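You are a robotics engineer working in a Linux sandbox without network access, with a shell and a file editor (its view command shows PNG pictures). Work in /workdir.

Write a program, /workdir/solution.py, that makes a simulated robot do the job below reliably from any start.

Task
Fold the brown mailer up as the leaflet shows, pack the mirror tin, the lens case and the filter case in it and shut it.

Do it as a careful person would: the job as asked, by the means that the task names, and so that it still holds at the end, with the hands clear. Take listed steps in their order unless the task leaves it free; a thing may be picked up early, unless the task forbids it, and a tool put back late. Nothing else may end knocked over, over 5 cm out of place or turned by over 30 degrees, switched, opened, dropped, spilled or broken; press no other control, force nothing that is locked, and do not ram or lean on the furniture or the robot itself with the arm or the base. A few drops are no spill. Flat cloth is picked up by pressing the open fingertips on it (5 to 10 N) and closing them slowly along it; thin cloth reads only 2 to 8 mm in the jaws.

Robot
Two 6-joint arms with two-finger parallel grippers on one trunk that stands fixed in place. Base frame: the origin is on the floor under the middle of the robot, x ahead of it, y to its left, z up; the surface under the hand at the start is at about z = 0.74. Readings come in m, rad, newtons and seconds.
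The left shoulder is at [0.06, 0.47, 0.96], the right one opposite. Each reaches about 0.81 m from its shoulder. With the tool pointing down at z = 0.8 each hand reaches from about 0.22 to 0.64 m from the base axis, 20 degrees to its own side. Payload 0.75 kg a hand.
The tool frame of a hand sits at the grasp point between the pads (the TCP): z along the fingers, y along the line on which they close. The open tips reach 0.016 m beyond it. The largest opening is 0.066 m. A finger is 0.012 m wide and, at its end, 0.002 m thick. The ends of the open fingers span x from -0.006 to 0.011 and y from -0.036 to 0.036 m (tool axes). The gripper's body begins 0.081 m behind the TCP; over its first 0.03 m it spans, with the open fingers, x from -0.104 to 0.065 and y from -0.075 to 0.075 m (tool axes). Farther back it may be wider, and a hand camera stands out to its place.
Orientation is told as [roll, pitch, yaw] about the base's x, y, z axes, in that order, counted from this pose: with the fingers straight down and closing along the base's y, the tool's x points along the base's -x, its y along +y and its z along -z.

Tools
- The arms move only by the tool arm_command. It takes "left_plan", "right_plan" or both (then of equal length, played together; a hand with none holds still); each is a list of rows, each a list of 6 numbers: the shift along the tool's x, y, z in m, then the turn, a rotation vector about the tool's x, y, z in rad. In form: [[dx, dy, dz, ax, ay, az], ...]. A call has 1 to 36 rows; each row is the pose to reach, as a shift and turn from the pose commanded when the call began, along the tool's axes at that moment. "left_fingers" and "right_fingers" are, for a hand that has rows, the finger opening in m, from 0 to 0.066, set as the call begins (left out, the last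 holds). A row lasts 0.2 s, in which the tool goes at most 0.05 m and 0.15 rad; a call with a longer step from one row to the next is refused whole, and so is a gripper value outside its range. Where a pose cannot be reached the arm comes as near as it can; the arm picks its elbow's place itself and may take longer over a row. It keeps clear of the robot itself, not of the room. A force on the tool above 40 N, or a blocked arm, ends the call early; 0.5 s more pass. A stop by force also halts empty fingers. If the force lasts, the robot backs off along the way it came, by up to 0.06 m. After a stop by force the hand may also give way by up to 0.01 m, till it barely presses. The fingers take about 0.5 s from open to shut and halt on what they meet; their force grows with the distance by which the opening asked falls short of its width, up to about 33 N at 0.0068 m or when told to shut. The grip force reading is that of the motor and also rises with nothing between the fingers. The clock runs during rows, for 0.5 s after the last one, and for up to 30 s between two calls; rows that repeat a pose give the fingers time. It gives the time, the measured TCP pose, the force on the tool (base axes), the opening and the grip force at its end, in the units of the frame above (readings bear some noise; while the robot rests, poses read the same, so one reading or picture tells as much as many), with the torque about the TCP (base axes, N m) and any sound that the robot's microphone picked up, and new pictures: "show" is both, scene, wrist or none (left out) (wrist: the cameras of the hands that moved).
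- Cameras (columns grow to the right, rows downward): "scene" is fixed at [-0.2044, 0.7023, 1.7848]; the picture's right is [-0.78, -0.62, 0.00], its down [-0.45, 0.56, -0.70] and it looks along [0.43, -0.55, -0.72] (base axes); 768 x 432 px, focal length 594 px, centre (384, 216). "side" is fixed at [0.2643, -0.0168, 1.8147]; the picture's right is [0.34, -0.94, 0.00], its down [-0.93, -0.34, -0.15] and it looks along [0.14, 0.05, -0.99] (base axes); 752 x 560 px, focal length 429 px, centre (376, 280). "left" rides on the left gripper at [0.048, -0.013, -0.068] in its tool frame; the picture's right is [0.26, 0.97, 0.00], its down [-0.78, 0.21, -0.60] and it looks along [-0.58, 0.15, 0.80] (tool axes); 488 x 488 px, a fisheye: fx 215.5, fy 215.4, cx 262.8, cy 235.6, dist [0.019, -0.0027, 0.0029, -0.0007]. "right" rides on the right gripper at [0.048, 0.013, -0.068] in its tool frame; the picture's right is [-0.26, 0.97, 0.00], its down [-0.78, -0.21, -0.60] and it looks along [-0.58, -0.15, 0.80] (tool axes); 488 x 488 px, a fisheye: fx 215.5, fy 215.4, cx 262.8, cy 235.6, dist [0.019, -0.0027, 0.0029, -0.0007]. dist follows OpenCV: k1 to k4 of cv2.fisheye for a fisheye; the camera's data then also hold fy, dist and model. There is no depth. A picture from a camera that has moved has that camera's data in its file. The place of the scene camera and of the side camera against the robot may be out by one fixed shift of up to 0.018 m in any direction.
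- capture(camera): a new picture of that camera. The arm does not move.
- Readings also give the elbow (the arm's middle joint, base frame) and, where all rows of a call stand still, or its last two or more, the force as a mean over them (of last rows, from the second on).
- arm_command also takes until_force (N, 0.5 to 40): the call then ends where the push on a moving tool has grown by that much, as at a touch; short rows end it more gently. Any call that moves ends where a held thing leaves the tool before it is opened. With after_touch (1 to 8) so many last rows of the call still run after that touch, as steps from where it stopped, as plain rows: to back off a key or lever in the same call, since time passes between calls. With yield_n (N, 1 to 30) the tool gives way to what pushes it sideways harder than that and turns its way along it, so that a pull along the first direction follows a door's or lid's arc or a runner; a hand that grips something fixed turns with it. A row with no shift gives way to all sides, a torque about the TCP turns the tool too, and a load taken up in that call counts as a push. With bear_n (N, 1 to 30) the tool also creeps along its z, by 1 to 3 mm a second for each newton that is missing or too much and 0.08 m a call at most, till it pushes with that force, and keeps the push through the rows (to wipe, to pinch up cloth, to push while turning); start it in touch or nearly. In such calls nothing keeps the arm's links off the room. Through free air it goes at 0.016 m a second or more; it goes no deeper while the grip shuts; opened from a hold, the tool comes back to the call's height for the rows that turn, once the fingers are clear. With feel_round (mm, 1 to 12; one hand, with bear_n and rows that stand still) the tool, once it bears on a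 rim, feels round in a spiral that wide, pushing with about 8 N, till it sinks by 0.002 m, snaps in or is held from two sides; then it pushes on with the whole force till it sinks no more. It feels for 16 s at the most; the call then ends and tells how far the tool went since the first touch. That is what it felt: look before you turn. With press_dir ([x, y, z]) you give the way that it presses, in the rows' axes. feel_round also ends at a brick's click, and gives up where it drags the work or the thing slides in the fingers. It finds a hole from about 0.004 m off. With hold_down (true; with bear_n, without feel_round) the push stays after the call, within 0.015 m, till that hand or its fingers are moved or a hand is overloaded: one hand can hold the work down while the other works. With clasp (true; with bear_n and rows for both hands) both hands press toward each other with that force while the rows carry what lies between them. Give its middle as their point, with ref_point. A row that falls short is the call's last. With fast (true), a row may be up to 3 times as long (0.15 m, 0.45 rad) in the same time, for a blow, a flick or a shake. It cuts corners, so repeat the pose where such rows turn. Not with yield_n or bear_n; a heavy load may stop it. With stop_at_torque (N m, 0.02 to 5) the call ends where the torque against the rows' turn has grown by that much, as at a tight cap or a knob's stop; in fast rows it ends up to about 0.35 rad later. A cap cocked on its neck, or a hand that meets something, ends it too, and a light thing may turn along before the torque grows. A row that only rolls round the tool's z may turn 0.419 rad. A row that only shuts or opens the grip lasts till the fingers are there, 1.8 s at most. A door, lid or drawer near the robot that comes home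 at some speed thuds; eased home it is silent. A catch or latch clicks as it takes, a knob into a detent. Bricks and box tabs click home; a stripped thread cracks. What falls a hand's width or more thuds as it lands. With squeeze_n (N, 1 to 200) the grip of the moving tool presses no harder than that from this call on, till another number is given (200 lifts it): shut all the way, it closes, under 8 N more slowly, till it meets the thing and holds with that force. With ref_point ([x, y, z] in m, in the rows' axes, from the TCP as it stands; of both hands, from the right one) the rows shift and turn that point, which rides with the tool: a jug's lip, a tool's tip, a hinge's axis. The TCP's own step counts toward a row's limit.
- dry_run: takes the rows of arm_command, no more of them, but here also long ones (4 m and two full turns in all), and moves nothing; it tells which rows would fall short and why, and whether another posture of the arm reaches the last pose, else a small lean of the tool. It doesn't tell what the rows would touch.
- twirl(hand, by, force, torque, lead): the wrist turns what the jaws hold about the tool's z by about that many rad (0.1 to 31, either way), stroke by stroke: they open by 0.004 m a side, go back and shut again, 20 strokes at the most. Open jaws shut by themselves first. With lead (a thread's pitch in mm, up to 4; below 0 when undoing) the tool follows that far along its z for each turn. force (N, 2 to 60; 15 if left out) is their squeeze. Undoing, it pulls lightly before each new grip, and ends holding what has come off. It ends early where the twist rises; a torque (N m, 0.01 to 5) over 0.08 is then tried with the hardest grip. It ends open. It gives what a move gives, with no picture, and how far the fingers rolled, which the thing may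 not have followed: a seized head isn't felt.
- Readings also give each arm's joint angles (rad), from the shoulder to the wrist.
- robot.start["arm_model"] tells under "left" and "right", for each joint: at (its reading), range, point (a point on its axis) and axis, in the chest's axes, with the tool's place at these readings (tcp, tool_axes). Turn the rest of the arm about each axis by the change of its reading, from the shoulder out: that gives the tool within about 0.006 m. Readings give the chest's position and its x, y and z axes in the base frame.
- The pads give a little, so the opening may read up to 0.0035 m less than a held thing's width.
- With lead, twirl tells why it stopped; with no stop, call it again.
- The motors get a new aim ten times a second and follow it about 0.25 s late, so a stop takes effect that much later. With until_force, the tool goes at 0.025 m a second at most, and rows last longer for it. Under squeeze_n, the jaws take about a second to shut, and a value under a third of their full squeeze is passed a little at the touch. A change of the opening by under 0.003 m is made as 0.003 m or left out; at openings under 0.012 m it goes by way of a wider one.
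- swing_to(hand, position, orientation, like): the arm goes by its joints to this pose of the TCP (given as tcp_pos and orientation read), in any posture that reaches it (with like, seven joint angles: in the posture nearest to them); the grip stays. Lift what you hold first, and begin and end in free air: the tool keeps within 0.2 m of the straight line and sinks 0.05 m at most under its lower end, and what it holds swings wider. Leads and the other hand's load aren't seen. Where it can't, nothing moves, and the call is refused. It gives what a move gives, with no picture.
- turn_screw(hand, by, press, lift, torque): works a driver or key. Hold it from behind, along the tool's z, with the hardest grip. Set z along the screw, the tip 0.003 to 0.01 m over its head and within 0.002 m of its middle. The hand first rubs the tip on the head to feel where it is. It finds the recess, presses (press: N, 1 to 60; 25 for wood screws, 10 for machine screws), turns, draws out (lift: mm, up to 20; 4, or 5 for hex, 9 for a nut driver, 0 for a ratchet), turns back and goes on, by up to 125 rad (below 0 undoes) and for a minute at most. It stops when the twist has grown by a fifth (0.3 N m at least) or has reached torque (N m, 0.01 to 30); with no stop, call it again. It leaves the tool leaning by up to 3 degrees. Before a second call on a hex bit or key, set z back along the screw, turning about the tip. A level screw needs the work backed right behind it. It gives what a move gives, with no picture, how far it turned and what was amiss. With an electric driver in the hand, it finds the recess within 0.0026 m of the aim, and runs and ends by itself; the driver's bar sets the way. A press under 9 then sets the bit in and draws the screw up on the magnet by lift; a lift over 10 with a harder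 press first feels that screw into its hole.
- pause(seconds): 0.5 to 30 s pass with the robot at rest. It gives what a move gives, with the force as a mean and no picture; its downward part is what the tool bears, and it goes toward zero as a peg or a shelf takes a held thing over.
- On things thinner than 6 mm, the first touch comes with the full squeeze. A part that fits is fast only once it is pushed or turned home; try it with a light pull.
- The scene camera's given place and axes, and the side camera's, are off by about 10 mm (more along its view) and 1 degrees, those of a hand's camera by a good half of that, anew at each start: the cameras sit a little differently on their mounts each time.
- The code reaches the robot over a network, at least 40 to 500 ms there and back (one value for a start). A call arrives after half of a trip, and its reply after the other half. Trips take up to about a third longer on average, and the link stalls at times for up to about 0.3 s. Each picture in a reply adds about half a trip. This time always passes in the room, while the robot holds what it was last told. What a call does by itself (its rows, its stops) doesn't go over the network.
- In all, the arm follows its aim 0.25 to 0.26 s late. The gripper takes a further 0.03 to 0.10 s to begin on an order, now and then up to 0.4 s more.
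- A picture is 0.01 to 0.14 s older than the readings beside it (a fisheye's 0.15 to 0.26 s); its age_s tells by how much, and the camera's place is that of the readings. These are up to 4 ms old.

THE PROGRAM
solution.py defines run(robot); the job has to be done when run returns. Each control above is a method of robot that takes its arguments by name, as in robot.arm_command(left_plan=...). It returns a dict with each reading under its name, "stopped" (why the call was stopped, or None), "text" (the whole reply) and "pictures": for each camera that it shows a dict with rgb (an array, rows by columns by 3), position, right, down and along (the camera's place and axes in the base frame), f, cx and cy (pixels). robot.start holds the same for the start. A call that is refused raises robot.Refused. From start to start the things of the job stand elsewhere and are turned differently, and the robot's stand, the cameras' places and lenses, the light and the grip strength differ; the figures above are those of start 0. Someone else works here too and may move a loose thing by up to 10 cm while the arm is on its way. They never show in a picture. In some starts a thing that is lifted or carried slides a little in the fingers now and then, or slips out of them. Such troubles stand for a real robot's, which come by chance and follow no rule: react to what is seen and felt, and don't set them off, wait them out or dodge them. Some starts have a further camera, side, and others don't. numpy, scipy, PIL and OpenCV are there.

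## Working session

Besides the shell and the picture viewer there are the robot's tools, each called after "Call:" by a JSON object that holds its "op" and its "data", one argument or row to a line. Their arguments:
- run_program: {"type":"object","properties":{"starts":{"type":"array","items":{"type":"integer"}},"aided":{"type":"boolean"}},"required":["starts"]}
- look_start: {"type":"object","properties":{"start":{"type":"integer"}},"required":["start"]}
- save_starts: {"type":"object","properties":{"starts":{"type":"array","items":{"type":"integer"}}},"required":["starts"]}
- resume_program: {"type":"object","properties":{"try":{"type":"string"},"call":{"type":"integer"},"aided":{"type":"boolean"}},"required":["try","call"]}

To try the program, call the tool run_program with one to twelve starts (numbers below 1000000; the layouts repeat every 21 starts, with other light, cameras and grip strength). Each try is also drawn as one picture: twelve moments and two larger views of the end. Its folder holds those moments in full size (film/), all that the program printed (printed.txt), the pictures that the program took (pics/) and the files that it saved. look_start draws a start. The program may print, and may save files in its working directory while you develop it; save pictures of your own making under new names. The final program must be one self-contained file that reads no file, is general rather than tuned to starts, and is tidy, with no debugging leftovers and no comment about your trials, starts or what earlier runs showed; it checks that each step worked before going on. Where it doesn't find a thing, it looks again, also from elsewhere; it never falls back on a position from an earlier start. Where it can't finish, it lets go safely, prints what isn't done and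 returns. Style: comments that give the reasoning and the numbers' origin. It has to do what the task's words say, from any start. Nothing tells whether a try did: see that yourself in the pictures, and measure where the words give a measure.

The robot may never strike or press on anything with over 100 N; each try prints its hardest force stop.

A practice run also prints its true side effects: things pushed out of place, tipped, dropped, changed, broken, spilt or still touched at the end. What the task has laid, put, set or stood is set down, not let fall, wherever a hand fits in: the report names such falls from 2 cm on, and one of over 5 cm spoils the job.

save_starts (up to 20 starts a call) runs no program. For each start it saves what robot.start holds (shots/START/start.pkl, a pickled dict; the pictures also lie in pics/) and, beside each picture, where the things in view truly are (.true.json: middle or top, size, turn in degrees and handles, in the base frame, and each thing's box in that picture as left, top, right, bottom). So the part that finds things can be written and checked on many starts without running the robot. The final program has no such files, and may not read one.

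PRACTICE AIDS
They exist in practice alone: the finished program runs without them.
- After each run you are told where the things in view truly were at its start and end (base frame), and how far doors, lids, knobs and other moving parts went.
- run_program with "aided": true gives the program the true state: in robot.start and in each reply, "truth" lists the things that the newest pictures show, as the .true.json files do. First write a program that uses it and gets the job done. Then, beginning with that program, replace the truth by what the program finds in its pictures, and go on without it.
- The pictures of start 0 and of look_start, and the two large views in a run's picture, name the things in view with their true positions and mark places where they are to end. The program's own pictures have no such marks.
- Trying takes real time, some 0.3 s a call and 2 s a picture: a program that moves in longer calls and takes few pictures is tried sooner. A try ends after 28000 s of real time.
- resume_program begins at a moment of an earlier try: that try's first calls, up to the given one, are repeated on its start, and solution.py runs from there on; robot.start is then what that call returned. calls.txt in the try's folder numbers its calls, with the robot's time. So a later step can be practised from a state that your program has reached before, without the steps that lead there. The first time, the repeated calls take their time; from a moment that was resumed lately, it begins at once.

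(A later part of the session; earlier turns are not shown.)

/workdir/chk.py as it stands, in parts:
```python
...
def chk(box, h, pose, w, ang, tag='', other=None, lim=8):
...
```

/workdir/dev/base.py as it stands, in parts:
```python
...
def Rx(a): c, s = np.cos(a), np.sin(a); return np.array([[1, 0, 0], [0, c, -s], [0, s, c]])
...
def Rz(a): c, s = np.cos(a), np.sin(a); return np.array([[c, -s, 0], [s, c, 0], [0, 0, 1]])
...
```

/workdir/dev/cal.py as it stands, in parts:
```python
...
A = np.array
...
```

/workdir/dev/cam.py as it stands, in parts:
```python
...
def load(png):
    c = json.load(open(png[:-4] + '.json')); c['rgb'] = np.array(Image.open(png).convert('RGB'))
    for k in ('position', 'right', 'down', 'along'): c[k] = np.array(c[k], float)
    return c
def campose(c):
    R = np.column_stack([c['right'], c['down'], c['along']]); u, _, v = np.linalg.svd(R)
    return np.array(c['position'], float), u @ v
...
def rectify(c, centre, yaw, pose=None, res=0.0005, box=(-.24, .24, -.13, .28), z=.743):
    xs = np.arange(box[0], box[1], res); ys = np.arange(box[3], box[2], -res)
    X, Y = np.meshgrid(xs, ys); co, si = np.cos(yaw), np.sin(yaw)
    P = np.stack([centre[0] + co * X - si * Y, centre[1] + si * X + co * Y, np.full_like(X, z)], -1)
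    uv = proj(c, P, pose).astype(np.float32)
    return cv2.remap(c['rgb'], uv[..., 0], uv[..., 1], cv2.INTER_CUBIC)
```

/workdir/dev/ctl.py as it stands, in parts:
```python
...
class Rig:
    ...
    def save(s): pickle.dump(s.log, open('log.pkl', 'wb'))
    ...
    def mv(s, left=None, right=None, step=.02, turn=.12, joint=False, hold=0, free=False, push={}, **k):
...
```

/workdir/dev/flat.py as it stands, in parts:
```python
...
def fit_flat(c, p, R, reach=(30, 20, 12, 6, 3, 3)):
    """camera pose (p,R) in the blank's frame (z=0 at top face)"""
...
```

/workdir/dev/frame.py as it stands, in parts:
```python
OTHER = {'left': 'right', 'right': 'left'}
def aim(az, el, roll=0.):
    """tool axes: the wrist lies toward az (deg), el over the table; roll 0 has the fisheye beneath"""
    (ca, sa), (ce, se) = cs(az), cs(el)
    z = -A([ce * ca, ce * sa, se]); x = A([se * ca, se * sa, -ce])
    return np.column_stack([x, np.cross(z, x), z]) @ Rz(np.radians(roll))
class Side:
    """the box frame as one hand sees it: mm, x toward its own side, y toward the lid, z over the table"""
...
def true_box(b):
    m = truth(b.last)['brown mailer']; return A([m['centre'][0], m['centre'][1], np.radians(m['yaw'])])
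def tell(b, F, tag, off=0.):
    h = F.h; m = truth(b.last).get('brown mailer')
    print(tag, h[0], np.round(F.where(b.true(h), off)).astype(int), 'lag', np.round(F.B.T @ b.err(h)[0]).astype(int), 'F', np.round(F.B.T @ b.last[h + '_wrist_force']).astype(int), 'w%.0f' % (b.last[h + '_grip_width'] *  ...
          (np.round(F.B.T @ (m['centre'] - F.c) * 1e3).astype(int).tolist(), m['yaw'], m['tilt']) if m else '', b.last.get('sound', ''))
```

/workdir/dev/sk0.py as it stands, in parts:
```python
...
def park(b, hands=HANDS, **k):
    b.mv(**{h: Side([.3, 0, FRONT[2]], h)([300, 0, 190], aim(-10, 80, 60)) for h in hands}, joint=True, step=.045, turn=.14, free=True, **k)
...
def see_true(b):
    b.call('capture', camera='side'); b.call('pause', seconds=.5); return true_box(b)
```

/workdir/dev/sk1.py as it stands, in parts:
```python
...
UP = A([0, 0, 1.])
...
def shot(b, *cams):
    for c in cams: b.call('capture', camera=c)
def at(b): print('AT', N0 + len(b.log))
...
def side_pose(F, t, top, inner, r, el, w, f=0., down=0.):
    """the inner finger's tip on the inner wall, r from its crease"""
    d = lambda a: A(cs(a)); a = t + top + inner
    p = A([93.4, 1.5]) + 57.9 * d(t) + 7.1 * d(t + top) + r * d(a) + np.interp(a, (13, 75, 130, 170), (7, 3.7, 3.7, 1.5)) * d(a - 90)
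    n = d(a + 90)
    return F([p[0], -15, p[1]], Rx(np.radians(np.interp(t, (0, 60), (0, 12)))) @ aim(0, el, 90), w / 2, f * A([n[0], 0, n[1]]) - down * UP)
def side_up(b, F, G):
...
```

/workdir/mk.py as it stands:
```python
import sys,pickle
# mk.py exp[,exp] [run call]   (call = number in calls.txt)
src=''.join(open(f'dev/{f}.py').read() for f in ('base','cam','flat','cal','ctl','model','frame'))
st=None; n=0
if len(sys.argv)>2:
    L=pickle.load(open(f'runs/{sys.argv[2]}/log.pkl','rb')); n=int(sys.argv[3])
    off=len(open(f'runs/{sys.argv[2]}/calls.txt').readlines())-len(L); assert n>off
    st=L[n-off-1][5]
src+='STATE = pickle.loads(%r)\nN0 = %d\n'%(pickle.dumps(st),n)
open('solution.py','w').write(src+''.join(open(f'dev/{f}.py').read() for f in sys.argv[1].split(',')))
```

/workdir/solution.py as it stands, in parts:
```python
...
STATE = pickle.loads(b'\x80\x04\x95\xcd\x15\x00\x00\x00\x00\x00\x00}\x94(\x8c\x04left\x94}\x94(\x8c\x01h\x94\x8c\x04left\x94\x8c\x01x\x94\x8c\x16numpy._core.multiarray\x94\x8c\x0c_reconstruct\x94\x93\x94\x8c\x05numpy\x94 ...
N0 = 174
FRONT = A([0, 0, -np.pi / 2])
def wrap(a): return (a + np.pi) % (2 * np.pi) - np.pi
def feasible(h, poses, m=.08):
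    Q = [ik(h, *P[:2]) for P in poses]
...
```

Call:
{"op": "resume_program", "data": {
  "try": "033_start9",
  "call": 174,
  "aided": true
}}

```text
start 9: the program ran to its end; ended at 355 s after 9 calls; force stops 0; side effects: optics mailer left back ear is still touched; optics mailer right inner is still touched; optics mailer flap is still touched; picture: runs/036_start9/film.png
truly, at the start (base frame, m): brown mailer middle [0.367, 0.065, 0.741], turned -97.0 degrees; mirror tin middle [0.365, 0.356, 0.748], turned 42.0 degrees; brown mailer inside top [0.371, 0.064, 0.743], turned -97.0 degrees; lens case middle [0.554, 0.258, 0.748], turned -77.0 degrees; filter case middle [0.257, -0.204, 0.748], turned 59.0 degrees; brown mailer right wall top middle [0.349, -0.089, 0.741], turned to -0.0 degrees (shut 90.0, open 0.0); brown mailer right outer wall middle [0.352, -0.057, 0.741], turned to -0.0 degrees (shut 90.0, open 0.0); brown mailer right inner wall middle [0.345, -0.12, 0.741], turned to -0.0 degrees (shut 90.0, open 0.0); brown mailer right front ear middle [0.275, -0.037, 0.741], turned to -0.0 degrees (shut 90.0, open 0.0); brown mailer right back ear middle [0.432, -0.056, 0.741], turned to 0.0 degrees (shut 90.0, open 0.0); brown mailer right lid wing middle [0.513, -0.056, 0.741], turned to 0.0 degrees (shut 90.0, open 0.0); brown mailer front wall middle [0.287, 0.074, 0.741], turned to 0.0 degrees (shut 90.0, open 0.0); brown mailer back wall middle [0.447, 0.055, 0.741], turned to -0.0 degrees (shut 90.0, open 0.0); brown mailer left inner wall middle [0.389, 0.25, 0.741], turned to -0.0 degrees (shut 90.0, open 0.0); brown mailer left wall top middle [0.385, 0.219, 0.741], turned to -0.0 degrees (shut 90.0, open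 0.0); brown mailer lid middle [0.525, 0.046, 0.741], turned to -0.0 degrees (shut 90.0, open 0.0)
truly, at the end (base frame, m): brown mailer middle [0.383, 0.011, 0.741], turned -87.0 degrees; mirror tin middle [0.365, 0.356, 0.748], turned 42.0 degrees; brown mailer inside top [0.387, 0.011, 0.743], turned -87.0 degrees; lens case middle [0.554, 0.258, 0.748], turned -77.0 degrees; filter case middle [0.362, -0.379, 0.748], turned 21.0 degrees; brown mailer left back ear middle [0.405, 0.103, 0.768], turned to 89.0 degrees (shut 90.0, open 0.0); brown mailer right wall top middle [0.388, -0.079, 0.802], turned to 51.9 degrees (shut 90.0, open 0.0); brown mailer right inner wall middle [0.386, -0.05, 0.814], turned to 15.4 degrees (shut 90.0, open 0.0); brown mailer left front ear middle [0.345, 0.099, 0.772], turned to 88.6 degrees (shut 90.0, open 0.0); brown mailer left outer wall middle [0.376, 0.133, 0.742], turned to 0.9 degrees (shut 90.0, open 0.0); brown mailer right front ear middle [0.355, -0.08, 0.772], turned to 92.6 degrees (shut 90.0, open 0.0); brown mailer right outer wall middle [0.388, -0.082, 0.771], turned to 90.7 degrees (shut 90.0, open 0.0); brown mailer left wall top middle [0.374, 0.166, 0.742], turned to 0.3 degrees (shut 90.0, open 0.0); brown mailer right back ear middle [0.416, -0.074, 0.768], turned to 97.9 degrees (shut 90.0, open 0.0); brown mailer right lid wing middle [0.442, -0.047, 0.849], turned to 172.0 degrees (shut 90.0, open 0.0); brown mailer left lid wing middle [0.435, 0.117, 0.849], turned to 0.2 degrees (shut 90.0, open 0.0)
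truly, parts that move: brown mailer right wall top turns from 90 (shut) to 0 (open) degrees: -0 at the start, -0 to 51.9 on the way, 51.9 at the end; brown mailer right outer wall turns from 90 (shut) to 0 (open) degrees: -0 at the start, -0 to 90.7 on the way, 90.7 at the end; brown mailer right inner wall turns from 90 (shut) to 0 (open) degrees: -0 at the start, -0 to 25.4 on the way, 15.4 at the end; brown mailer right front ear turns from 90 (shut) to 0 (open) degrees: -0 at the start, -0 to 92.6 on the way, 92.6 at the end; brown mailer right back ear turns from 90 (shut) to 0 (open) degrees: 0 at the start, 0 to 97.9 on the way, 97.9 at the end; brown mailer right lid wing turns from 90 (shut) to 0 (open) degrees: 0 at the start, 0 to 172 on the way, 172 at the end; brown mailer front wall turns from 90 (shut) to 0 (open) degrees: 0 at the start, 0 to 82.6 on the way, 82.6 at the end; brown mailer back wall turns from 90 (shut) to 0 (open) degrees: -0 at the start, -0 to 92.8 on the way, 92.8 at the end
grip l [89 26 28] lag [-1  0  0] F [-4  3 -2] w2 bw=73 lbe=89 lfe=89 rfe=89 riw=17 row=40 rwt=1 ([-2, 0, 2], -87.0, 0) 
square l [91 18 18] lag [ 1 -1 -1] F [-3  0 13] w2 bw=93 lbe=88 lfe=89 low=1 rfe=89 riw=17 row=40 rwt=1 ([0, 1, 1], -87.0, 0) 
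AT 179
stand r [ 96 -13  83] lag [7 2 0] F [15 -7  6] w38 lbe=89 lfe=89 low=2 rbe=89 rfe=89 riw=16 rlw=91 row=86 rwt=2 ([-2, 2, 4], -87.0, 0) 
top r [ 80 -11  79] lag [5 4 4] F [10 -3  9] w39 lbe=89 lfe=89 low=2 rbe=90 rfe=91 riw=25 rlw=170 row=90 rwt=13 ([-5, 5, 3], -87.0, 0) 
top r [ 73 -11  73] lag [ 3  4 10] F [11 -6 17] w39 lbe=89 lfe=89 low=2 rbe=91 rfe=91 riw=25 rlw=172 row=90 rwt=40 ([-5, 5, 3], -87.0, 0) 
top r [ 71 -11  71] lag [ 0  4 21] F [ 15 -11  25] w38 lbe=89 lfe=89 low=1 rbe=98 rfe=92 riw=15 rlw=172 row=91 rwt=52 ([-5, 5, 3], -87.0, 0) 
AT 183
```

```bash
cd /workdir && sed -i 's/@ aim(0, el, 90), w \/ 2, f \* A(\[n\[0\], 0, n\[1\]\])/@ aim(0, el, -90), -w \/ 2, f * A([n[0], 0, n[1]])/' dev/sk1.py && cat > t21.py <<'E'
exec(open('chk.py').read()); exec(open('dev/sk1.py').read())
box=[.38,0,-np.pi/2]; F=Side(box,'right'); G=Side(box,'left')
base=dict(back=92,lid=4,wingR=16,front=84,fearR=89,bearR=89,fearL=89,bearL=89); H=G([90,19,19],Rx(np.radians(30)) @ aim(0, 90, -90))
for t,top,i,r,el,w in ((0,0,10,60,50,0),(0,7,38,45,50,0),(36,7,26,45,50,0),(70,7,25,45,72,0),(92,7,25,45,78,0),(30,3,15,17,40,40),(60,5,20,17,53,40),(90,5,20,17,80,40),(90,85,42,18,90,40),(90,90,85,40,90,12)):
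    ang=dict(base,outerR=t,topR=top,innerR=i); P=side_pose(F,t,top,i,r,el,w)
    chk(box,'right',P,w,ang,(t,top,i),(H,3),lim=6)
E
python3 t21.py
```

```text
(0, 0, 10) [0.4 0.5 2.2 1.4 0.7 2.2] f+/table 4, f-/table 5, f-/innerR 5@2, hands 239
(0, 7, 38) [0.4 0.5 2.2 1.4 0.6 2.4] f+/innerR 4@-0, f-/innerR -1@8, hands 214
(36, 7, 26) [0.5 0.3 2.2 1.3 0.5 2.5] f+/innerR 2@-0, f-/innerR -0@6, hands 180
(70, 7, 25) [ 0.8  0.3  1.9  0.1  0.6 -2.4] f+/innerR 2@0, f-/innerR 0@-0, hands 114
(92, 7, 25) [ 0.9  0.4  1.7 -0.1  0.7 -2.2] f+/innerR 2@0, f-/innerR 0@0, hands 70
(30, 3, 15) [0.4 0.5 2.2 1.7 0.8 1.9] f-/innerR -1@12, hands 187
(60, 5, 20) [0.6 0.4 2.2 1.5 0.4 2.3] f-/innerR 0@-0, hands 147
(90, 5, 20) [ 0.9  0.4  1.8 -0.1  0.7 -2.2] f-/innerR -0@-0, hands 80
(90, 85, 42) [ 1.   0.6  1.6 -0.2  0.8 -2. ] f-/innerR -1@0, fish/wingR 2@78, hands 31
(90, 90, 85) [ 1.   0.7  1.6 -0.2  0.8 -2. ] f+/fearR 1@-0, f+/outerR -1@0, f+/topR 3@36, f-/innerR -0@0, fish/wingR 4@78, hands 27
```

```bash
cd /workdir && sed -i 's/F(\[p\[0\], -15, p\[1\]\], Rx(np.radians(np.interp(t, (0, 60), (0, 12)))) @ aim(0, el, -90), -w \/ 2,/F([p[0], -10, p[1]], Rx(np.radians(np.interp(t, (0, 40, 90), (0, 32, 25)))) @ aim(0, el, 90), w \/ 2,/' dev/sk1.py && python3 t21.py
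```

```text
(0, 0, 10) [ 0.3  0.6  2.2  1.4  0.7 -0.9] f+/table 5, f+/innerR 5@2, f-/table 4, hands 239
(0, 7, 38) [ 0.4  0.5  2.1  1.3  0.7 -0.7] f+/innerR -1@8, f-/innerR 4@-0, hands 214
(36, 7, 26) [ 0.6  0.3  2.4  2.3  0.4 -1.8] f+/innerR -1@4, f-/innerR 2@0, hands 181
(70, 7, 25) [ 0.9  0.3  2.  -0.5  0.3  1.3] f+/innerR -0@0, f-/innerR 2@0, hands 113
(92, 7, 25) [ 1.   0.4  1.8 -0.4  0.6  1.3] f+/innerR -1@0, f-/innerR 1@0, hands 70
(30, 3, 15) [ 0.4  0.5  2.3  2.2  0.8 -1.8] f+/innerR -1@22, hands 188
(60, 5, 20) [ 0.7  0.4  2.3  2.5  0.4 -1.9] f+/innerR 0@0, hands 147
(90, 5, 20) [ 1.   0.4  1.9 -0.5  0.5  1.4] f+/innerR -0@-0, hands 80
(90, 85, 42) [ 1.   0.6  1.7 -0.6  0.7  1.5] f+/innerR -1@0, d405/tuck -1@116, hands 32
(90, 90, 85) [ 1.   0.6  1.7 -0.6  0.7  1.5] f+/innerR -0@0, f-/fearR 1@0, f-/outerR -1@-0, f-/topR 3@34, d405/tuck -1@116, hands 27
```

```bash
cd /workdir && sed -i 's/Rx(np.radians(np.interp(t, (0, 40, 90), (0, 32, 25))))/Rx(np.radians(np.interp(t + top, (0, 60, 80, 95), (0, 12, 12, 28))))/' dev/sk1.py && cat > dev/e.py <<'E'
def run(robot):
    b = Rig(robot, STATE); see = lambda: see_true(b)
    try:
        h = 'right'; box = true_box(b); F = Side(box, h); G = Side(box, OTHER[h]); F.c[2] -= .002 * (h == 'right'); g = G.h
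        P = lambda *a, **k: side_pose(F, *a, **k); E = Rx(np.radians(16)) @ aim(0, 90, -90); E2 = Rx(np.radians(30)) @ aim(0, 90, -90)
        b.mv(**{g: G([90, 26, 28], E, 0, [0, 5, -7])})
        b.mv(**{h: [P(t, 5, 20, 17, el, 40, 1.5) for t, el in ((45, 43), (60, 53), (75, 68), (90, 80))]}, step=.008); tell(b, F, 'stand', 20)
        b.mv(**{g: G([90, 19, 19], E2, 0, -12 * UP)}, step=.004, turn=.06, hold=1); tell(b, G, 'square'); at(b)
        for top, inner, el in ((35, 28, 85), (60, 34, 88), (85, 42, 90)): b.mv(**{h: P(90, top, inner, 18, el, 40, 2, 2)}, step=.005); tell(b, F, 'top', 20)
        at(b)
    finally: b.save()
E
python3 mk.py sk0,sk1,e 036_start9 178
```

```text
(no output)
```

Call:
{"op": "resume_program", "data": {
  "try": "036_start9",
  "call": 178,
  "aided": true
}}

```text
start 9: the program ran to its end; ended at 356 s after 6 calls; force stops 0; side effects: optics mailer left back ear is still touched; optics mailer right inner is still touched; picture: runs/037_start9/film.png
truly, at the start (base frame, m): brown mailer middle [0.367, 0.065, 0.741], turned -97.0 degrees; mirror tin middle [0.365, 0.356, 0.748], turned 42.0 degrees; brown mailer inside top [0.371, 0.064, 0.743], turned -97.0 degrees; lens case middle [0.554, 0.258, 0.748], turned -77.0 degrees; filter case middle [0.257, -0.204, 0.748], turned 59.0 degrees; brown mailer right wall top middle [0.349, -0.089, 0.741], turned to -0.0 degrees (shut 90.0, open 0.0); brown mailer right outer wall middle [0.352, -0.057, 0.741], turned to -0.0 degrees (shut 90.0, open 0.0); brown mailer right inner wall middle [0.345, -0.12, 0.741], turned to -0.0 degrees (shut 90.0, open 0.0); brown mailer right front ear middle [0.275, -0.037, 0.741], turned to -0.0 degrees (shut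 90.0, open 0.0); brown mailer right back ear middle [0.432, -0.056, 0.741], turned to 0.0 degrees (shut 90.0, open 0.0); brown mailer right lid wing middle [0.513, -0.056, 0.741], turned to 0.0 degrees (shut 90.0, open 0.0); brown mailer front wall middle [0.287, 0.074, 0.741], turned to 0.0 degrees (shut 90.0, open 0.0); brown mailer back wall middle [0.447, 0.055, 0.741], turned to -0.0 degrees (shut 90.0, open 0.0); brown mailer left inner wall middle [0.389, 0.25, 0.741], turned to -0.0 degrees (shut 90.0, open 0.0); brown mailer left wall top middle [0.385, 0.219, 0.741], turned to -0.0 degrees (shut 90.0, open 0.0); brown mailer lid middle [0.525, 0.046, 0.741], turned to -0.0 degrees (shut 90.0, open 0.0)
truly, at the end (base frame, m): brown mailer middle [0.38, 0.008, 0.741], turned -88.0 degrees; mirror tin middle [0.365, 0.356, 0.748], turned 42.0 degrees; brown mailer inside top [0.384, 0.008, 0.743], turned -88.0 degrees; lens case middle [0.554, 0.258, 0.748], turned -77.0 degrees; filter case middle [0.362, -0.379, 0.748], turned 21.0 degrees; brown mailer right wall top middle [0.383, -0.081, 0.8], turned to 86.0 degrees (shut 90.0, open 0.0); brown mailer left back ear middle [0.405, 0.099, 0.769], turned to 90.5 degrees (shut 90.0, open 0.0); brown mailer right outer wall middle [0.383, -0.085, 0.771], turned to 90.3 degrees (shut 90.0, open 0.0); brown mailer right inner wall middle [0.382, -0.057, 0.782], turned to 44.3 degrees (shut 90.0, open 0.0); brown mailer left front ear middle [0.344, 0.097, 0.772], turned to 88.6 degrees (shut 90.0, open 0.0); brown mailer right front ear middle [0.351, -0.083, 0.772], turned to 89.8 degrees (shut 90.0, open 0.0); brown mailer left outer wall middle [0.375, 0.13, 0.742], turned to 0.4 degrees (shut 90.0,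 open 0.0); brown mailer right back ear middle [0.412, -0.081, 0.769], turned to 89.8 degrees (shut 90.0, open 0.0); brown mailer right lid wing middle [0.427, -0.093, 0.849], turned to 7.1 degrees (shut 90.0, open 0.0); brown mailer left wall top middle [0.374, 0.163, 0.742], turned to 0.3 degrees (shut 90.0, open 0.0); brown mailer left lid wing middle [0.422, 0.113, 0.85], turned to 0.2 degrees (shut 90.0, open 0.0)
truly, parts that move: brown mailer right wall top turns from 90 (shut) to 0 (open) degrees: -0 at the start, -0 to 86 on the way, 86 at the end; brown mailer right outer wall turns from 90 (shut) to 0 (open) degrees: -0 at the start, -0 to 90.4 on the way, 90.3 at the end; brown mailer right inner wall turns from 90 (shut) to 0 (open) degrees: -0 at the start, -0 to 44.3 on the way, 44.3 at the end; brown mailer right front ear turns from 90 (shut) to 0 (open) degrees: -0 at the start, -0 to 90.2 on the way, 89.8 at the end; brown mailer right back ear turns from 90 (shut) to 0 (open) degrees: 0 at the start, 0 to 90.1 on the way, 89.8 at the end; brown mailer right lid wing turns from 90 (shut) to 0 (open) degrees: 0 at the start, -1.7 to 15.6 on the way, 7.1 at the end; brown mailer front wall turns from 90 (shut) to 0 (open) degrees: 0 at the start, 0 to 82.6 on the way, 82.6 at the end; brown mailer back wall turns from 90 (shut) to 0 (open) degrees: -0 at the start, -0 to 73 on the way, 73 at the end
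stand r [ 89 -10  83] lag [0 0 0] F [ 5 -3  2] w40 lbe=91 lfe=89 rbe=90 rfe=90 riw=17 rlw=16 row=90 rwt=3 ([-3, 0, 5], -88.0, 2) 
square l [93 23 20] lag [3 4 1] F [ 0  3 15] w2 lbe=91 lfe=89 rbe=89 rfe=89 riw=17 rlw=2 row=89 rwt=3 ([4, 2, 2], -88.0, 0) 
AT 181
top r [ 77 -10  75] lag [ 2  0 -1] F [ 8 -4  6] w40 lbe=91 lfe=89 rbe=90 rfe=90 riw=37 row=90 rwt=26 ([-4, 2, 3], -88.0, 0) 
top r [71 -9 64] lag [2 0 1] F [ 6 -3  6] w40 lbe=91 lfe=89 rbe=90 rfe=90 riw=38 rlw=-2 row=90 rwt=65 ([-4, 2, 3], -88.0, 0) 
top r [71 -9 54] lag [0 1 4] F [ 2 -3  7] w40 lbe=90 lfe=89 rbe=90 rfe=90 riw=44 rlw=7 row=90 rwt=86 ([-4, 2, 3], -88.0, 0) 
AT 184
```

```bash
cd /workdir
cat > dev/e.py <<'E'
def run(robot):
    b = Rig(robot, STATE); see = lambda: see_true(b)
    try:
        h = 'right'; box = true_box(b); F = Side(box, h); G = Side(box, OTHER[h]); F.c[2] -= .002 * (h == 'right'); g = G.h
        P = lambda *a, **k: side_pose(F, *a, **k); R = Rx(np.radians(25)) @ aim(0, 90, 90)
        b.mv(**{h: P(90, 88, 50, 20, 90, 26, 2, 2), h + '_fingers': .026}, hold=1); tell(b, F, 'narrow', 13)
        for z, w in ((36, 26), (27, 22), (22, 17)): b.mv(**{h: F([95 - w / 2, -6, z], R, 0, -4 * UP), h + '_fingers': w / 1000}, step=.005); tell(b, F, 'wipe', w / 2)
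        C = F([89.9, -6, 20], R, 0, -3 * UP)
        b.mv(**{h: C, h + '_fingers': 0.}, hold=5); tell(b, F, 'pinch'); at(b); print([l for l in b.last['text'].split('\\n') if 'sound' in l])
        b.mv(**{h: C[:2], h + '_fingers': .024}, hold=3); tell(b, F, 'let go')
        b.mv(**{h: [(C[0] + .07 * UP, C[1]), F([170, -30, 110], R)]}); E2 = Rx(np.radians(30)) @ aim(0, 90, -90)
        b.mv(**{g: [G([90, 19, 19], E2)] * 4 + [G([90, -10, 90], E2)], g + '_fingers': .024}); tell(b, G, 'free'); park(b); see(); tell(b, G, 'end'); at(b)
    finally: b.save()
E
python3 mk.py sk0,sk1,e 037_start9 184
```

```text
(no output)
```

Call:
{"op": "resume_program", "data": {
  "try": "037_start9",
  "call": 184,
  "aided": true
}}

```text
start 9: the program ran to its end; ended at 375 s after 11 calls; force stops 0; side effects: none; picture: runs/038_start9/film.png
truly, at the start (base frame, m): brown mailer middle [0.367, 0.065, 0.741], turned -97.0 degrees; mirror tin middle [0.365, 0.356, 0.748], turned 42.0 degrees; brown mailer inside top [0.371, 0.064, 0.743], turned -97.0 degrees; lens case middle [0.554, 0.258, 0.748], turned -77.0 degrees; filter case middle [0.257, -0.204, 0.748], turned 59.0 degrees; brown mailer right wall top middle [0.349, -0.089, 0.741], turned to -0.0 degrees (shut 90.0, open 0.0); brown mailer right outer wall middle [0.352, -0.057, 0.741], turned to -0.0 degrees (shut 90.0, open 0.0); brown mailer right inner wall middle [0.345, -0.12, 0.741], turned to -0.0 degrees (shut 90.0, open 0.0); brown mailer right front ear middle [0.275, -0.037, 0.741], turned to -0.0 degrees (shut 90.0, open 0.0); brown mailer right back ear middle [0.432, -0.056, 0.741], turned to 0.0 degrees (shut 90.0, open 0.0); brown mailer right lid wing middle [0.513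, -0.056, 0.741], turned to 0.0 degrees (shut 90.0, open 0.0); brown mailer front wall middle [0.287, 0.074, 0.741], turned to 0.0 degrees (shut 90.0, open 0.0); brown mailer back wall middle [0.447, 0.055, 0.741], turned to -0.0 degrees (shut 90.0, open 0.0); brown mailer left inner wall middle [0.389, 0.25, 0.741], turned to -0.0 degrees (shut 90.0, open 0.0); brown mailer left wall top middle [0.385, 0.219, 0.741], turned to -0.0 degrees (shut 90.0, open 0.0); brown mailer lid middle [0.525, 0.046, 0.741], turned to -0.0 degrees (shut 90.0, open 0.0)
truly, at the end (base frame, m): brown mailer middle [0.38, 0.005, 0.741], turned -86.0 degrees; mirror tin middle [0.365, 0.356, 0.748], turned 42.0 degrees; brown mailer inside top [0.384, 0.006, 0.743], turned -86.0 degrees; lens case middle [0.554, 0.258, 0.748], turned -77.0 degrees; filter case middle [0.362, -0.379, 0.748], turned 21.0 degrees; brown mailer left inner wall middle [0.369, 0.191, 0.743], turned to 0.4 degrees (shut 90.0, open 0.0); brown mailer left lid wing middle [0.436, 0.112, 0.849], turned to 0.2 degrees (shut 90.0, open 0.0); brown mailer right wall top middle [0.388, -0.123, 0.791], turned to 51.0 degrees (shut 90.0, open 0.0); brown mailer left wall top middle [0.371, 0.16, 0.742], turned to 0.2 degrees (shut 90.0, open 0.0); brown mailer right inner wall middle [0.386, -0.098, 0.809], turned to 45.1 degrees (shut 90.0, open 0.0); acetone dropper middle [0.265, -0.502, 0.785], turned -90.0 degrees; brown mailer right lid wing middle [0.446, -0.094, 0.849], turned to 7.1 degrees (shut 90.0, open 0.0); brown mailer left front ear middle [0.343, 0.094, 0.771], turned to 88.6 degrees (shut 90.0, open 0.0); brown mailer left outer wall middle [0.373, 0.128, 0.742], turned to 0.9 degrees (shut 90.0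, open 0.0); brown mailer right outer wall middle [0.387, -0.106, 0.764], turned to 51.7 degrees (shut 90.0, open 0.0); brown mailer right front ear middle [0.354, -0.087, 0.771], turned to 89.2 degrees (shut 90.0, open 0.0)
truly, parts that move: brown mailer right wall top turns from 90 (shut) to 0 (open) degrees: -0 at the start, -0 to 91.8 on the way, 51 at the end; brown mailer right outer wall turns from 90 (shut) to 0 (open) degrees: -0 at the start, -0 to 90.4 on the way, 51.7 at the end; brown mailer right inner wall turns from 90 (shut) to 0 (open) degrees: -0 at the start, -0 to 83.7 on the way, 45.1 at the end; brown mailer right front ear turns from 90 (shut) to 0 (open) degrees: -0 at the start, -0 to 91.8 on the way, 89.2 at the end; brown mailer right back ear turns from 90 (shut) to 0 (open) degrees: 0 at the start, 0 to 90.1 on the way, 89.8 at the end; brown mailer right lid wing turns from 90 (shut) to 0 (open) degrees: 0 at the start, -1.7 to 15.6 on the way, 7.1 at the end; brown mailer front wall turns from 90 (shut) to 0 (open) degrees: 0 at the start, 0 to 84.2 on the way, 84.2 at the end; brown mailer back wall turns from 90 (shut) to 0 (open) degrees: -0 at the start, -0 to 91.4 on the way, 91.4 at the end
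narrow r [ 74 -10  45] lag [2 0 0] F [ 3 -2  5] w26 lbe=90 lfe=89 rbe=89 rfe=89 riw=49 rlw=7 row=88 rwt=91 ([2, -1, 3], -87.0, 0) 
wipe r [73 -6 33] lag [ 4  0 -3] F [ 3 -3  4] w26 lbe=90 lfe=89 low=1 rbe=90 rfe=92 riw=64 rlw=7 row=90 rwt=91 ([1, 0, 3], -87.0, 0) 
wipe r [74 -6 25] lag [ 1  0 -2] F [-2  0  4] w22 lbe=90 lfe=89 low=1 rbe=90 rfe=90 riw=69 rlw=7 row=90 rwt=92 ([1, 0, 3], -87.0, 0) 
wipe r [77 -6 25] lag [-1  0  3] F [ 2 -3 18] w20 lbe=90 lfe=89 low=1 rbe=90 rfe=90 riw=74 rlw=7 row=90 rwt=88 ([1, 0, 3], -87.0, 0) 
pinch r [87 -6 25] lag [-3  0  5] F [ 1 -4 19] w18 lbe=90 lfe=89 low=1 rbe=90 rfe=90 riw=83 rlw=7 row=90 rwt=82 ([1, 0, 3], -87.0, 0) 
AT 189
[]
let go r [88 -7 21] lag [-1 -1  1] F [-1 -1  4] w24 lbe=90 lfe=89 low=1 rbe=90 rfe=90 riw=84 rlw=7 row=90 rwt=82 ([1, 0, 3], -87.0, 0) 
free l [ 90 -11  89] lag [ 0 -1 -1] F [-2  2 -2] w24 lbe=88 lfe=89 low=1 l=3 rfe=89 riw=45 rlw=7 row=52 rwt=51 ([-3, 0, 1], -86.0, 0) 
end l [293 -71 190] lag [-1 -1  0] F [-3  3  0] w24 lbe=88 lfe=89 low=1 rfe=89 riw=45 rlw=7 row=52 rwt=51 ([-3, 0, 1], -86.0, 0) 
AT 195
```

```bash
cd /workdir && cat > dev/e.py <<'E'
def run(robot):
    b = Rig(robot, STATE); see = lambda: see_true(b)
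    try:
        h = 'right'; box = true_box(b); F = Side(box, h); G = Side(box, OTHER[h]); F.c[2] -= .002 * (h == 'right'); g = G.h
        P = lambda *a, **k: side_pose(F, *a, **k); R = Rx(np.radians(22)) @ aim(0, 90, 90)
        for z, w in ((36, 36), (24, 34), (13, 32)): b.mv(**{h: F([96 - w / 2, -6, z], R, 0, -1 * UP), h + '_fingers': w / 1000}, step=.005); tell(b, F, 'wipe', w / 2)
        at(b)
        for w in (22, 14, 0):
            C = F([95 - max(w, 10) / 2, -6, 13], R); b.mv(**{h: C, h + '_fingers': w / 1000}, hold=4); tell(b, F, 'pinch%.0f' % b.last[h + '_finger_force']); print([l for l in b.last['text'].split('\n')[19:] if 'chest' not in l and 'truth' not in l][:3])
        at(b)
        b.mv(**{h: C[:2], h + '_fingers': .024}, hold=3); tell(b, F, 'let go')
        b.mv(**{h: [(C[0] + .07 * UP, C[1]), F([170, -30, 110], R)]}); E2 = Rx(np.radians(30)) @ aim(0, 90, -90)
        b.mv(**{g: [G([90, 19, 19], E2)] * 4 + [G([90, -10, 90], E2)], g + '_fingers': .024}); park(b); see(); tell(b, G, 'end'); at(b)
    finally: b.save()
E
python3 mk.py sk0,sk1,e 037_start9 184
```

```text
(no output)
```

Call:
{"op": "resume_program", "data": {
  "try": "037_start9",
  "call": 184,
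  "aided": true
}}

```text
start 9: the program ran to its end; ended at 378 s after 12 calls; force stops 0; side effects: none; picture: runs/039_start9/film.png
truly, at the start (base frame, m): brown mailer middle [0.367, 0.065, 0.741], turned -97.0 degrees; mirror tin middle [0.365, 0.356, 0.748], turned 42.0 degrees; brown mailer inside top [0.371, 0.064, 0.743], turned -97.0 degrees; lens case middle [0.554, 0.258, 0.748], turned -77.0 degrees; filter case middle [0.257, -0.204, 0.748], turned 59.0 degrees; brown mailer right wall top middle [0.349, -0.089, 0.741], turned to -0.0 degrees (shut 90.0, open 0.0); brown mailer right outer wall middle [0.352, -0.057, 0.741], turned to -0.0 degrees (shut 90.0, open 0.0); brown mailer right inner wall middle [0.345, -0.12, 0.741], turned to -0.0 degrees (shut 90.0, open 0.0); brown mailer right front ear middle [0.275, -0.037, 0.741], turned to -0.0 degrees (shut 90.0, open 0.0); brown mailer right back ear middle [0.432, -0.056, 0.741], turned to 0.0 degrees (shut 90.0, open 0.0); brown mailer right lid wing middle [0.513, -0.056, 0.741], turned to 0.0 degrees (shut 90.0, open 0.0); brown mailer front wall middle [0.287, 0.074, 0.741], turned to 0.0 degrees (shut 90.0, open 0.0); brown mailer back wall middle [0.447, 0.055, 0.741], turned to -0.0 degrees (shut 90.0, open 0.0); brown mailer left inner wall middle [0.389, 0.25, 0.741], turned to -0.0 degrees (shut 90.0, open 0.0); brown mailer left wall top middle [0.385, 0.219, 0.741], turned to -0.0 degrees (shut 90.0, open 0.0); brown mailer lid middle [0.525, 0.046, 0.741], turned to -0.0 degrees (shut 90.0, open 0.0)
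truly, at the end (base frame, m): brown mailer middle [0.381, 0.008, 0.741], turned -87.0 degrees; mirror tin middle [0.365, 0.356, 0.748], turned 42.0 degrees; brown mailer inside top [0.385, 0.008, 0.743], turned -87.0 degrees; lens case middle [0.554, 0.258, 0.748], turned -77.0 degrees; filter case middle [0.362, -0.379, 0.748], turned 21.0 degrees; brown mailer left inner wall middle [0.37, 0.194, 0.743], turned to 0.4 degrees (shut 90.0, open 0.0); brown mailer left lid wing middle [0.439, 0.115, 0.849], turned to 0.2 degrees (shut 90.0, open 0.0); brown mailer right wall top middle [0.388, -0.12, 0.79], turned to 50.9 degrees (shut 90.0, open 0.0); brown mailer left wall top middle [0.372, 0.163, 0.742], turned to 0.2 degrees (shut 90.0, open 0.0); brown mailer right inner wall middle [0.387, -0.093, 0.803], turned to 58.5 degrees (shut 90.0, open 0.0); acetone dropper middle [0.265, -0.502, 0.785], turned -90.0 degrees; brown mailer left front ear middle [0.344, 0.097, 0.771], turned to 88.6 degrees (shut 90.0, open 0.0); brown mailer right lid wing middle [0.449, -0.091, 0.849], turned to 7.1 degrees (shut 90.0, open 0.0); brown mailer left outer wall middle [0.374, 0.13, 0.742], turned to 0.8 degrees (shut 90.0, open 0.0); brown mailer right outer wall middle [0.387, -0.103, 0.764], turned to 51.7 degrees (shut 90.0, open 0.0); brown mailer right front ear middle [0.354, -0.084, 0.771], turned to 87.9 degrees (shut 90.0, open 0.0)
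truly, parts that move: brown mailer right wall top turns from 90 (shut) to 0 (open) degrees: -0 at the start, -0 to 90.1 on the way, 50.9 at the end; brown mailer right outer wall turns from 90 (shut) to 0 (open) degrees: -0 at the start, -0 to 90.4 on the way, 51.7 at the end; brown mailer right inner wall turns from 90 (shut) to 0 (open) degrees: -0 at the start, -0 to 110.7 on the way, 58.5 at the end; brown mailer right front ear turns from 90 (shut) to 0 (open) degrees: -0 at the start, -0 to 90.1 on the way, 87.9 at the end; brown mailer right back ear turns from 90 (shut) to 0 (open) degrees: 0 at the start, 0 to 89.9 on the way, 89.5 at the end; brown mailer right lid wing turns from 90 (shut) to 0 (open) degrees: 0 at the start, 0 to 7.1 on the way, 7.1 at the end; brown mailer front wall turns from 90 (shut) to 0 (open) degrees: 0 at the start, 0 to 83.8 on the way, 83.8 at the end; brown mailer back wall turns from 90 (shut) to 0 (open) degrees: -0 at the start, -0 to 91.9 on the way, 91.9 at the end
wipe r [60 -6 38] lag [0 0 2] F [ 3 -5  3] w36 lbe=90 lfe=89 rbe=90 rfe=90 riw=45 rlw=7 row=90 rwt=88 ([1, 0, 3], -88.0, 0) 
wipe r [62 -4 25] lag [0 1 1] F [-2  0  4] w34 lbe=90 lfe=89 rbe=90 rfe=90 riw=58 rlw=7 row=90 rwt=89 ([0, 0, 3], -87.0, 0) 
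wipe r [63 -6 16] lag [-1  0  3] F [ 0 -1  5] w32 fw=84 lbe=90 lfe=89 rbe=90 rfe=90 riw=65 row=90 rwt=90 ([0, 0, 3], -87.0, 0) 
AT 187
pinch6 r [84 -7 12] lag [ 0 -1 -1] F [-5  2  0] w23 fw=84 lbe=90 lfe=89 low=1 rbe=89 rfe=89 riw=76 row=89 rwt=88 ([0, 0, 3], -87.0, 0) 
["right joints allow a turn about the tool's z of: [1.571, -4.363]"]
pinch6 r [88 -6 12] lag [ 0  0 -1] F [-5  2  0] w15 bw=91 lbe=90 lfe=89 low=1 rbe=89 rfe=89 riw=100 row=89 rwt=73 ([0, 0, 3], -87.0, 0) 
["right joints allow a turn about the tool's z of: [1.571, -4.363]"]
pinch14 r [90 -6 13] lag [0 0 0] F [-6  3  0] w9 bw=92 lbe=90 lfe=89 low=1 rbe=90 rfe=90 riw=111 row=90 rwt=69 ([-1, 1, 4], -87.0, 0) 
["right joints allow a turn about the tool's z of: [1.571, -4.363]"]
AT 190
let go r [90 -5 14] lag [0 1 1] F [-6  2 -3] w24 bw=92 lbe=90 lfe=89 low=1 rbe=90 rfe=89 riw=102 row=90 rwt=70 ([-1, 1, 3], -87.0, 0) 
end l [294 -70 191] lag [-1  0  1] F [-2  3 -1] w24 lfe=89 low=1 rfe=88 riw=58 rlw=7 row=52 rwt=51 ([0, 1, 1], -87.0, 0) 
AT 196
```

```bash
cd /workdir && cat > dev/e.py <<'E'
def run(robot):
    b = Rig(robot, STATE); see = lambda: see_true(b)
    try:
        h = 'right'; box = true_box(b); F = Side(box, h); G = Side(box, OTHER[h]); F.c[2] -= .002 * (h == 'right'); g = G.h
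        R = Rx(np.radians(22)) @ aim(0, 90, 90)
        def t(tag): tell(b, F, tag + ' g%.0f' % b.last[h + '_finger_force']); [print(l) for l in b.last['text'].split('\n') if 'lick' in l or 'ound' in l]
        b.mv(**{h: F([90, -6, 12], R, 0, -15 * UP)}, hold=2); t('down')
        for sq in (9, 5, 3):
            b.mv(**{h: F([90, -6, 9], R, 0, -10 * UP), h + '_fingers': 0.}, hold=5, squeeze_n=sq); t('down%d' % sq)
        b.mv(**{h: F([90, -6, 9], R), h + '_fingers': 0.024}, hold=3, squeeze_n=200); t('open')
    finally: b.save()
E
python3 mk.py sk0,sk1,e 039_start9 190
```

```text
(no output)
```

Call:
{"op": "resume_program", "data": {
  "try": "039_start9",
  "call": 190,
  "aided": true
}}

```text
start 9: the program ran to its end; ended at 373 s after 5 calls; force stops 0; side effects: optics mailer left back ear is still touched; optics mailer right inner is still touched; optics mailer right dust is still touched; picture: runs/040_start9/film.png
truly, at the start (base frame, m): brown mailer middle [0.367, 0.065, 0.741], turned -97.0 degrees; mirror tin middle [0.365, 0.356, 0.748], turned 42.0 degrees; brown mailer inside top [0.371, 0.064, 0.743], turned -97.0 degrees; lens case middle [0.554, 0.258, 0.748], turned -77.0 degrees; filter case middle [0.257, -0.204, 0.748], turned 59.0 degrees; brown mailer right wall top middle [0.349, -0.089, 0.741], turned to -0.0 degrees (shut 90.0, open 0.0); brown mailer right outer wall middle [0.352, -0.057, 0.741], turned to -0.0 degrees (shut 90.0, open 0.0); brown mailer right inner wall middle [0.345, -0.12, 0.741], turned to -0.0 degrees (shut 90.0, open 0.0); brown mailer right front ear middle [0.275, -0.037, 0.741], turned to -0.0 degrees (shut 90.0, open 0.0); brown mailer right back ear middle [0.432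, -0.056, 0.741], turned to 0.0 degrees (shut 90.0, open 0.0); brown mailer right lid wing middle [0.513, -0.056, 0.741], turned to 0.0 degrees (shut 90.0, open 0.0); brown mailer front wall middle [0.287, 0.074, 0.741], turned to 0.0 degrees (shut 90.0, open 0.0); brown mailer back wall middle [0.447, 0.055, 0.741], turned to -0.0 degrees (shut 90.0, open 0.0); brown mailer left inner wall middle [0.389, 0.25, 0.741], turned to -0.0 degrees (shut 90.0, open 0.0); brown mailer left wall top middle [0.385, 0.219, 0.741], turned to -0.0 degrees (shut 90.0, open 0.0); brown mailer lid middle [0.525, 0.046, 0.741], turned to -0.0 degrees (shut 90.0, open 0.0)
truly, at the end (base frame, m): brown mailer middle [0.381, 0.009, 0.741], turned -87.0 degrees; mirror tin middle [0.365, 0.356, 0.748], turned 42.0 degrees; brown mailer inside top [0.385, 0.009, 0.743], turned -87.0 degrees; lens case middle [0.554, 0.258, 0.748], turned -77.0 degrees; filter case middle [0.362, -0.379, 0.748], turned 21.0 degrees; brown mailer right outer wall middle [0.386, -0.085, 0.771], turned to 89.5 degrees (shut 90.0, open 0.0); brown mailer right inner wall middle [0.386, -0.074, 0.774], turned to 101.4 degrees (shut 90.0, open 0.0); brown mailer left back ear middle [0.404, 0.1, 0.768], turned to 90.3 degrees (shut 90.0, open 0.0); brown mailer right front ear middle [0.354, -0.083, 0.771], turned to 89.4 degrees (shut 90.0, open 0.0); brown mailer right back ear middle [0.415, -0.079, 0.768], turned to 89.4 degrees (shut 90.0, open 0.0); brown mailer right wall top middle [0.386, -0.082, 0.801], turned to 69.7 degrees (shut 90.0, open 0.0); brown mailer left front ear middle [0.344, 0.097, 0.771], turned to 88.6 degrees (shut 90.0, open 0.0); brown mailer left outer wall middle [0.374,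 0.131, 0.742], turned to 0.8 degrees (shut 90.0, open 0.0); brown mailer left wall top middle [0.372, 0.163, 0.742], turned to 0.2 degrees (shut 90.0, open 0.0); brown mailer left lid wing middle [0.427, 0.115, 0.85], turned to 0.2 degrees (shut 90.0, open 0.0); brown mailer back wall middle [0.432, 0.012, 0.771], turned to 91.5 degrees (shut 90.0, open 0.0)
truly, parts that move: brown mailer right wall top turns from 90 (shut) to 0 (open) degrees: -0 at the start, -0 to 90.1 on the way, 69.7 at the end; brown mailer right outer wall turns from 90 (shut) to 0 (open) degrees: -0 at the start, -0 to 90.4 on the way, 89.5 at the end; brown mailer right inner wall turns from 90 (shut) to 0 (open) degrees: -0 at the start, -0 to 110.7 on the way, 101.4 at the end; brown mailer right front ear turns from 90 (shut) to 0 (open) degrees: -0 at the start, -0 to 90.1 on the way, 89.4 at the end; brown mailer right back ear turns from 90 (shut) to 0 (open) degrees: 0 at the start, 0 to 89.9 on the way, 89.4 at the end; brown mailer right lid wing turns from 90 (shut) to 0 (open) degrees: 0 at the start, 0 to 7.1 on the way, 7.1 at the end; brown mailer front wall turns from 90 (shut) to 0 (open) degrees: 0 at the start, 0 to 83.8 on the way, 83.8 at the end; brown mailer back wall turns from 90 (shut) to 0 (open) degrees: -0 at the start, -0 to 91.5 on the way, 91.5 at the end
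down g14 r [90 -8 13] lag [ 0 -2  1] F [ 4 -6 19] w9 bw=92 lbe=90 lfe=89 low=1 rbe=90 rfe=90 riw=110 row=90 rwt=70 ([0, 0, 3], -87.0, 0) 
down9 g13 r [90 -8 12] lag [ 0 -2  3] F [ 7 -9 18] w9 bw=92 lbe=90 lfe=89 low=1 rbe=90 rfe=90 riw=110 row=90 rwt=70 ([0, 0, 3], -87.0, 0) 
down5 g14 r [91 -7 12] lag [ 0 -1  3] F [ 7 -9 18] w9 bw=92 lbe=90 lfe=89 low=1 rbe=90 rfe=90 riw=110 row=90 rwt=70 ([0, 0, 3], -87.0, 0) 
down3 g14 r [91 -7 11] lag [ 1 -1  2] F [ 7 -8 18] w9 bw=92 lbe=90 lfe=89 low=1 rbe=90 rfe=90 riw=110 row=90 rwt=70 ([0, 0, 3], -87.0, 0) 
open g0 r [89 -7  5] lag [-1 -1 -4] F [ 2 -3  1] w24 bw=92 lbe=90 lfe=89 low=1 rbe=89 rfe=89 riw=101 row=90 rwt=70 ([0, 0, 3], -87.0, 0)
```

```bash
cd /workdir && cat > t22.py <<'E'
exec(open('chk.py').read()); import glob
c0=A([.367,.065,.743]); yaw=np.radians(-97); B=Rz(yaw); out=[]
for f in sorted(glob.glob('runs/008_start9/pics/0[01]*_[lr]*.png'))[2:]:
    c=load(f); p,R=campose(c); p1,R1,I=fit_flat(c,B.T@(p-c0),B.T@R); s=1 if 'right' in f else -1
    row=[]
    for x0 in (.088,.212):
        im=rectify(c,(0,0),0,(p1,R1),res=.0002,box=(s*x0-.012,s*x0+.012,-.018,.018),z=0).copy()
        if s<0: im=im[:,::-1].copy()
        for k in range(0,121,10): im[:6 if k%50 else 12,min(k,im.shape[1]-1)]=(255,255,0)
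        row.append(im[:180,:120])
    out.append(np.vstack(row)); print(f[-13:],np.round(p1*1000))
Image.fromarray(np.hstack(out)).save('v/a.png')
E
python3 t22.py
```

```text
003_right.png [128. -41. 172.]
005_right.png [244.   7. 132.]
006_right.png [269.  69. 100.]
008_right.png [208.  -1. 163.]
009_right.png [179. -66. 152.]
/012_left.png [ 11. -62. 185.]
/013_left.png [-118.  -38.  135.]
/015_left.png [-158.   22.  105.]
/016_left.png [-78. -35. 175.]
/018_left.png [-36. -99. 163.]
```

View /workdir/v/a.png

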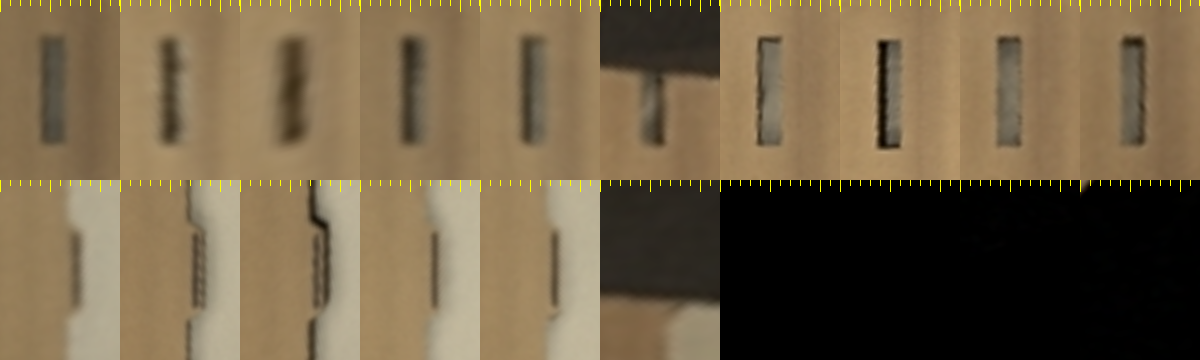

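```bash
cd /workdir && cat > dev/e.py <<'E'
def run(robot):
    b = Rig(robot, STATE); see = lambda: see_true(b)
    try:
        h = 'right'; box = true_box(b); F = Side(box, h); G = Side(box, OTHER[h]); F.c[2] -= .002 * (h == 'right'); g = G.h
        R = Rx(np.radians(22)) @ aim(0, 90, 90); E2 = Rx(np.radians(30)) @ aim(0, 90, -90)
        def t(tag): tell(b, F, tag + ' g%.0f' % b.last[h + '_finger_force']); [print(l) for l in b.last['text'].split('\n') if 'lick' in l or 'ound' in l]
        shot(b, 'left', 'right')
        b.mv(**{h: F([90, -6, 12], R), h + '_fingers': 0.014}, hold=3, squeeze_n=200); t('ease')
        b.mv(**{h: F([90, -6, 12], R), h + '_fingers': 0.0}, hold=8, squeeze_n=200); t('hard')
        b.mv(**{h: F([90, -6, 12], R, 0, -25 * UP)}, hold=3); t('down')
        b.mv(**{h: F([90, -6, 12], R)}, hold=1)
        b.mv(**{g: [G([90, 19, 19], E2)] * 4 + [G([90, -10, 90], E2)], g + '_fingers': .024}); t('ear free')
        b.mv(**{g: G([10, -5, 40], aim(0, 55, 180 - 100))}, joint=True, show='wrist'); t('look')
    finally: b.save()
E
python3 mk.py sk0,sk1,e 039_start9 190
```

```text
(no output)
```

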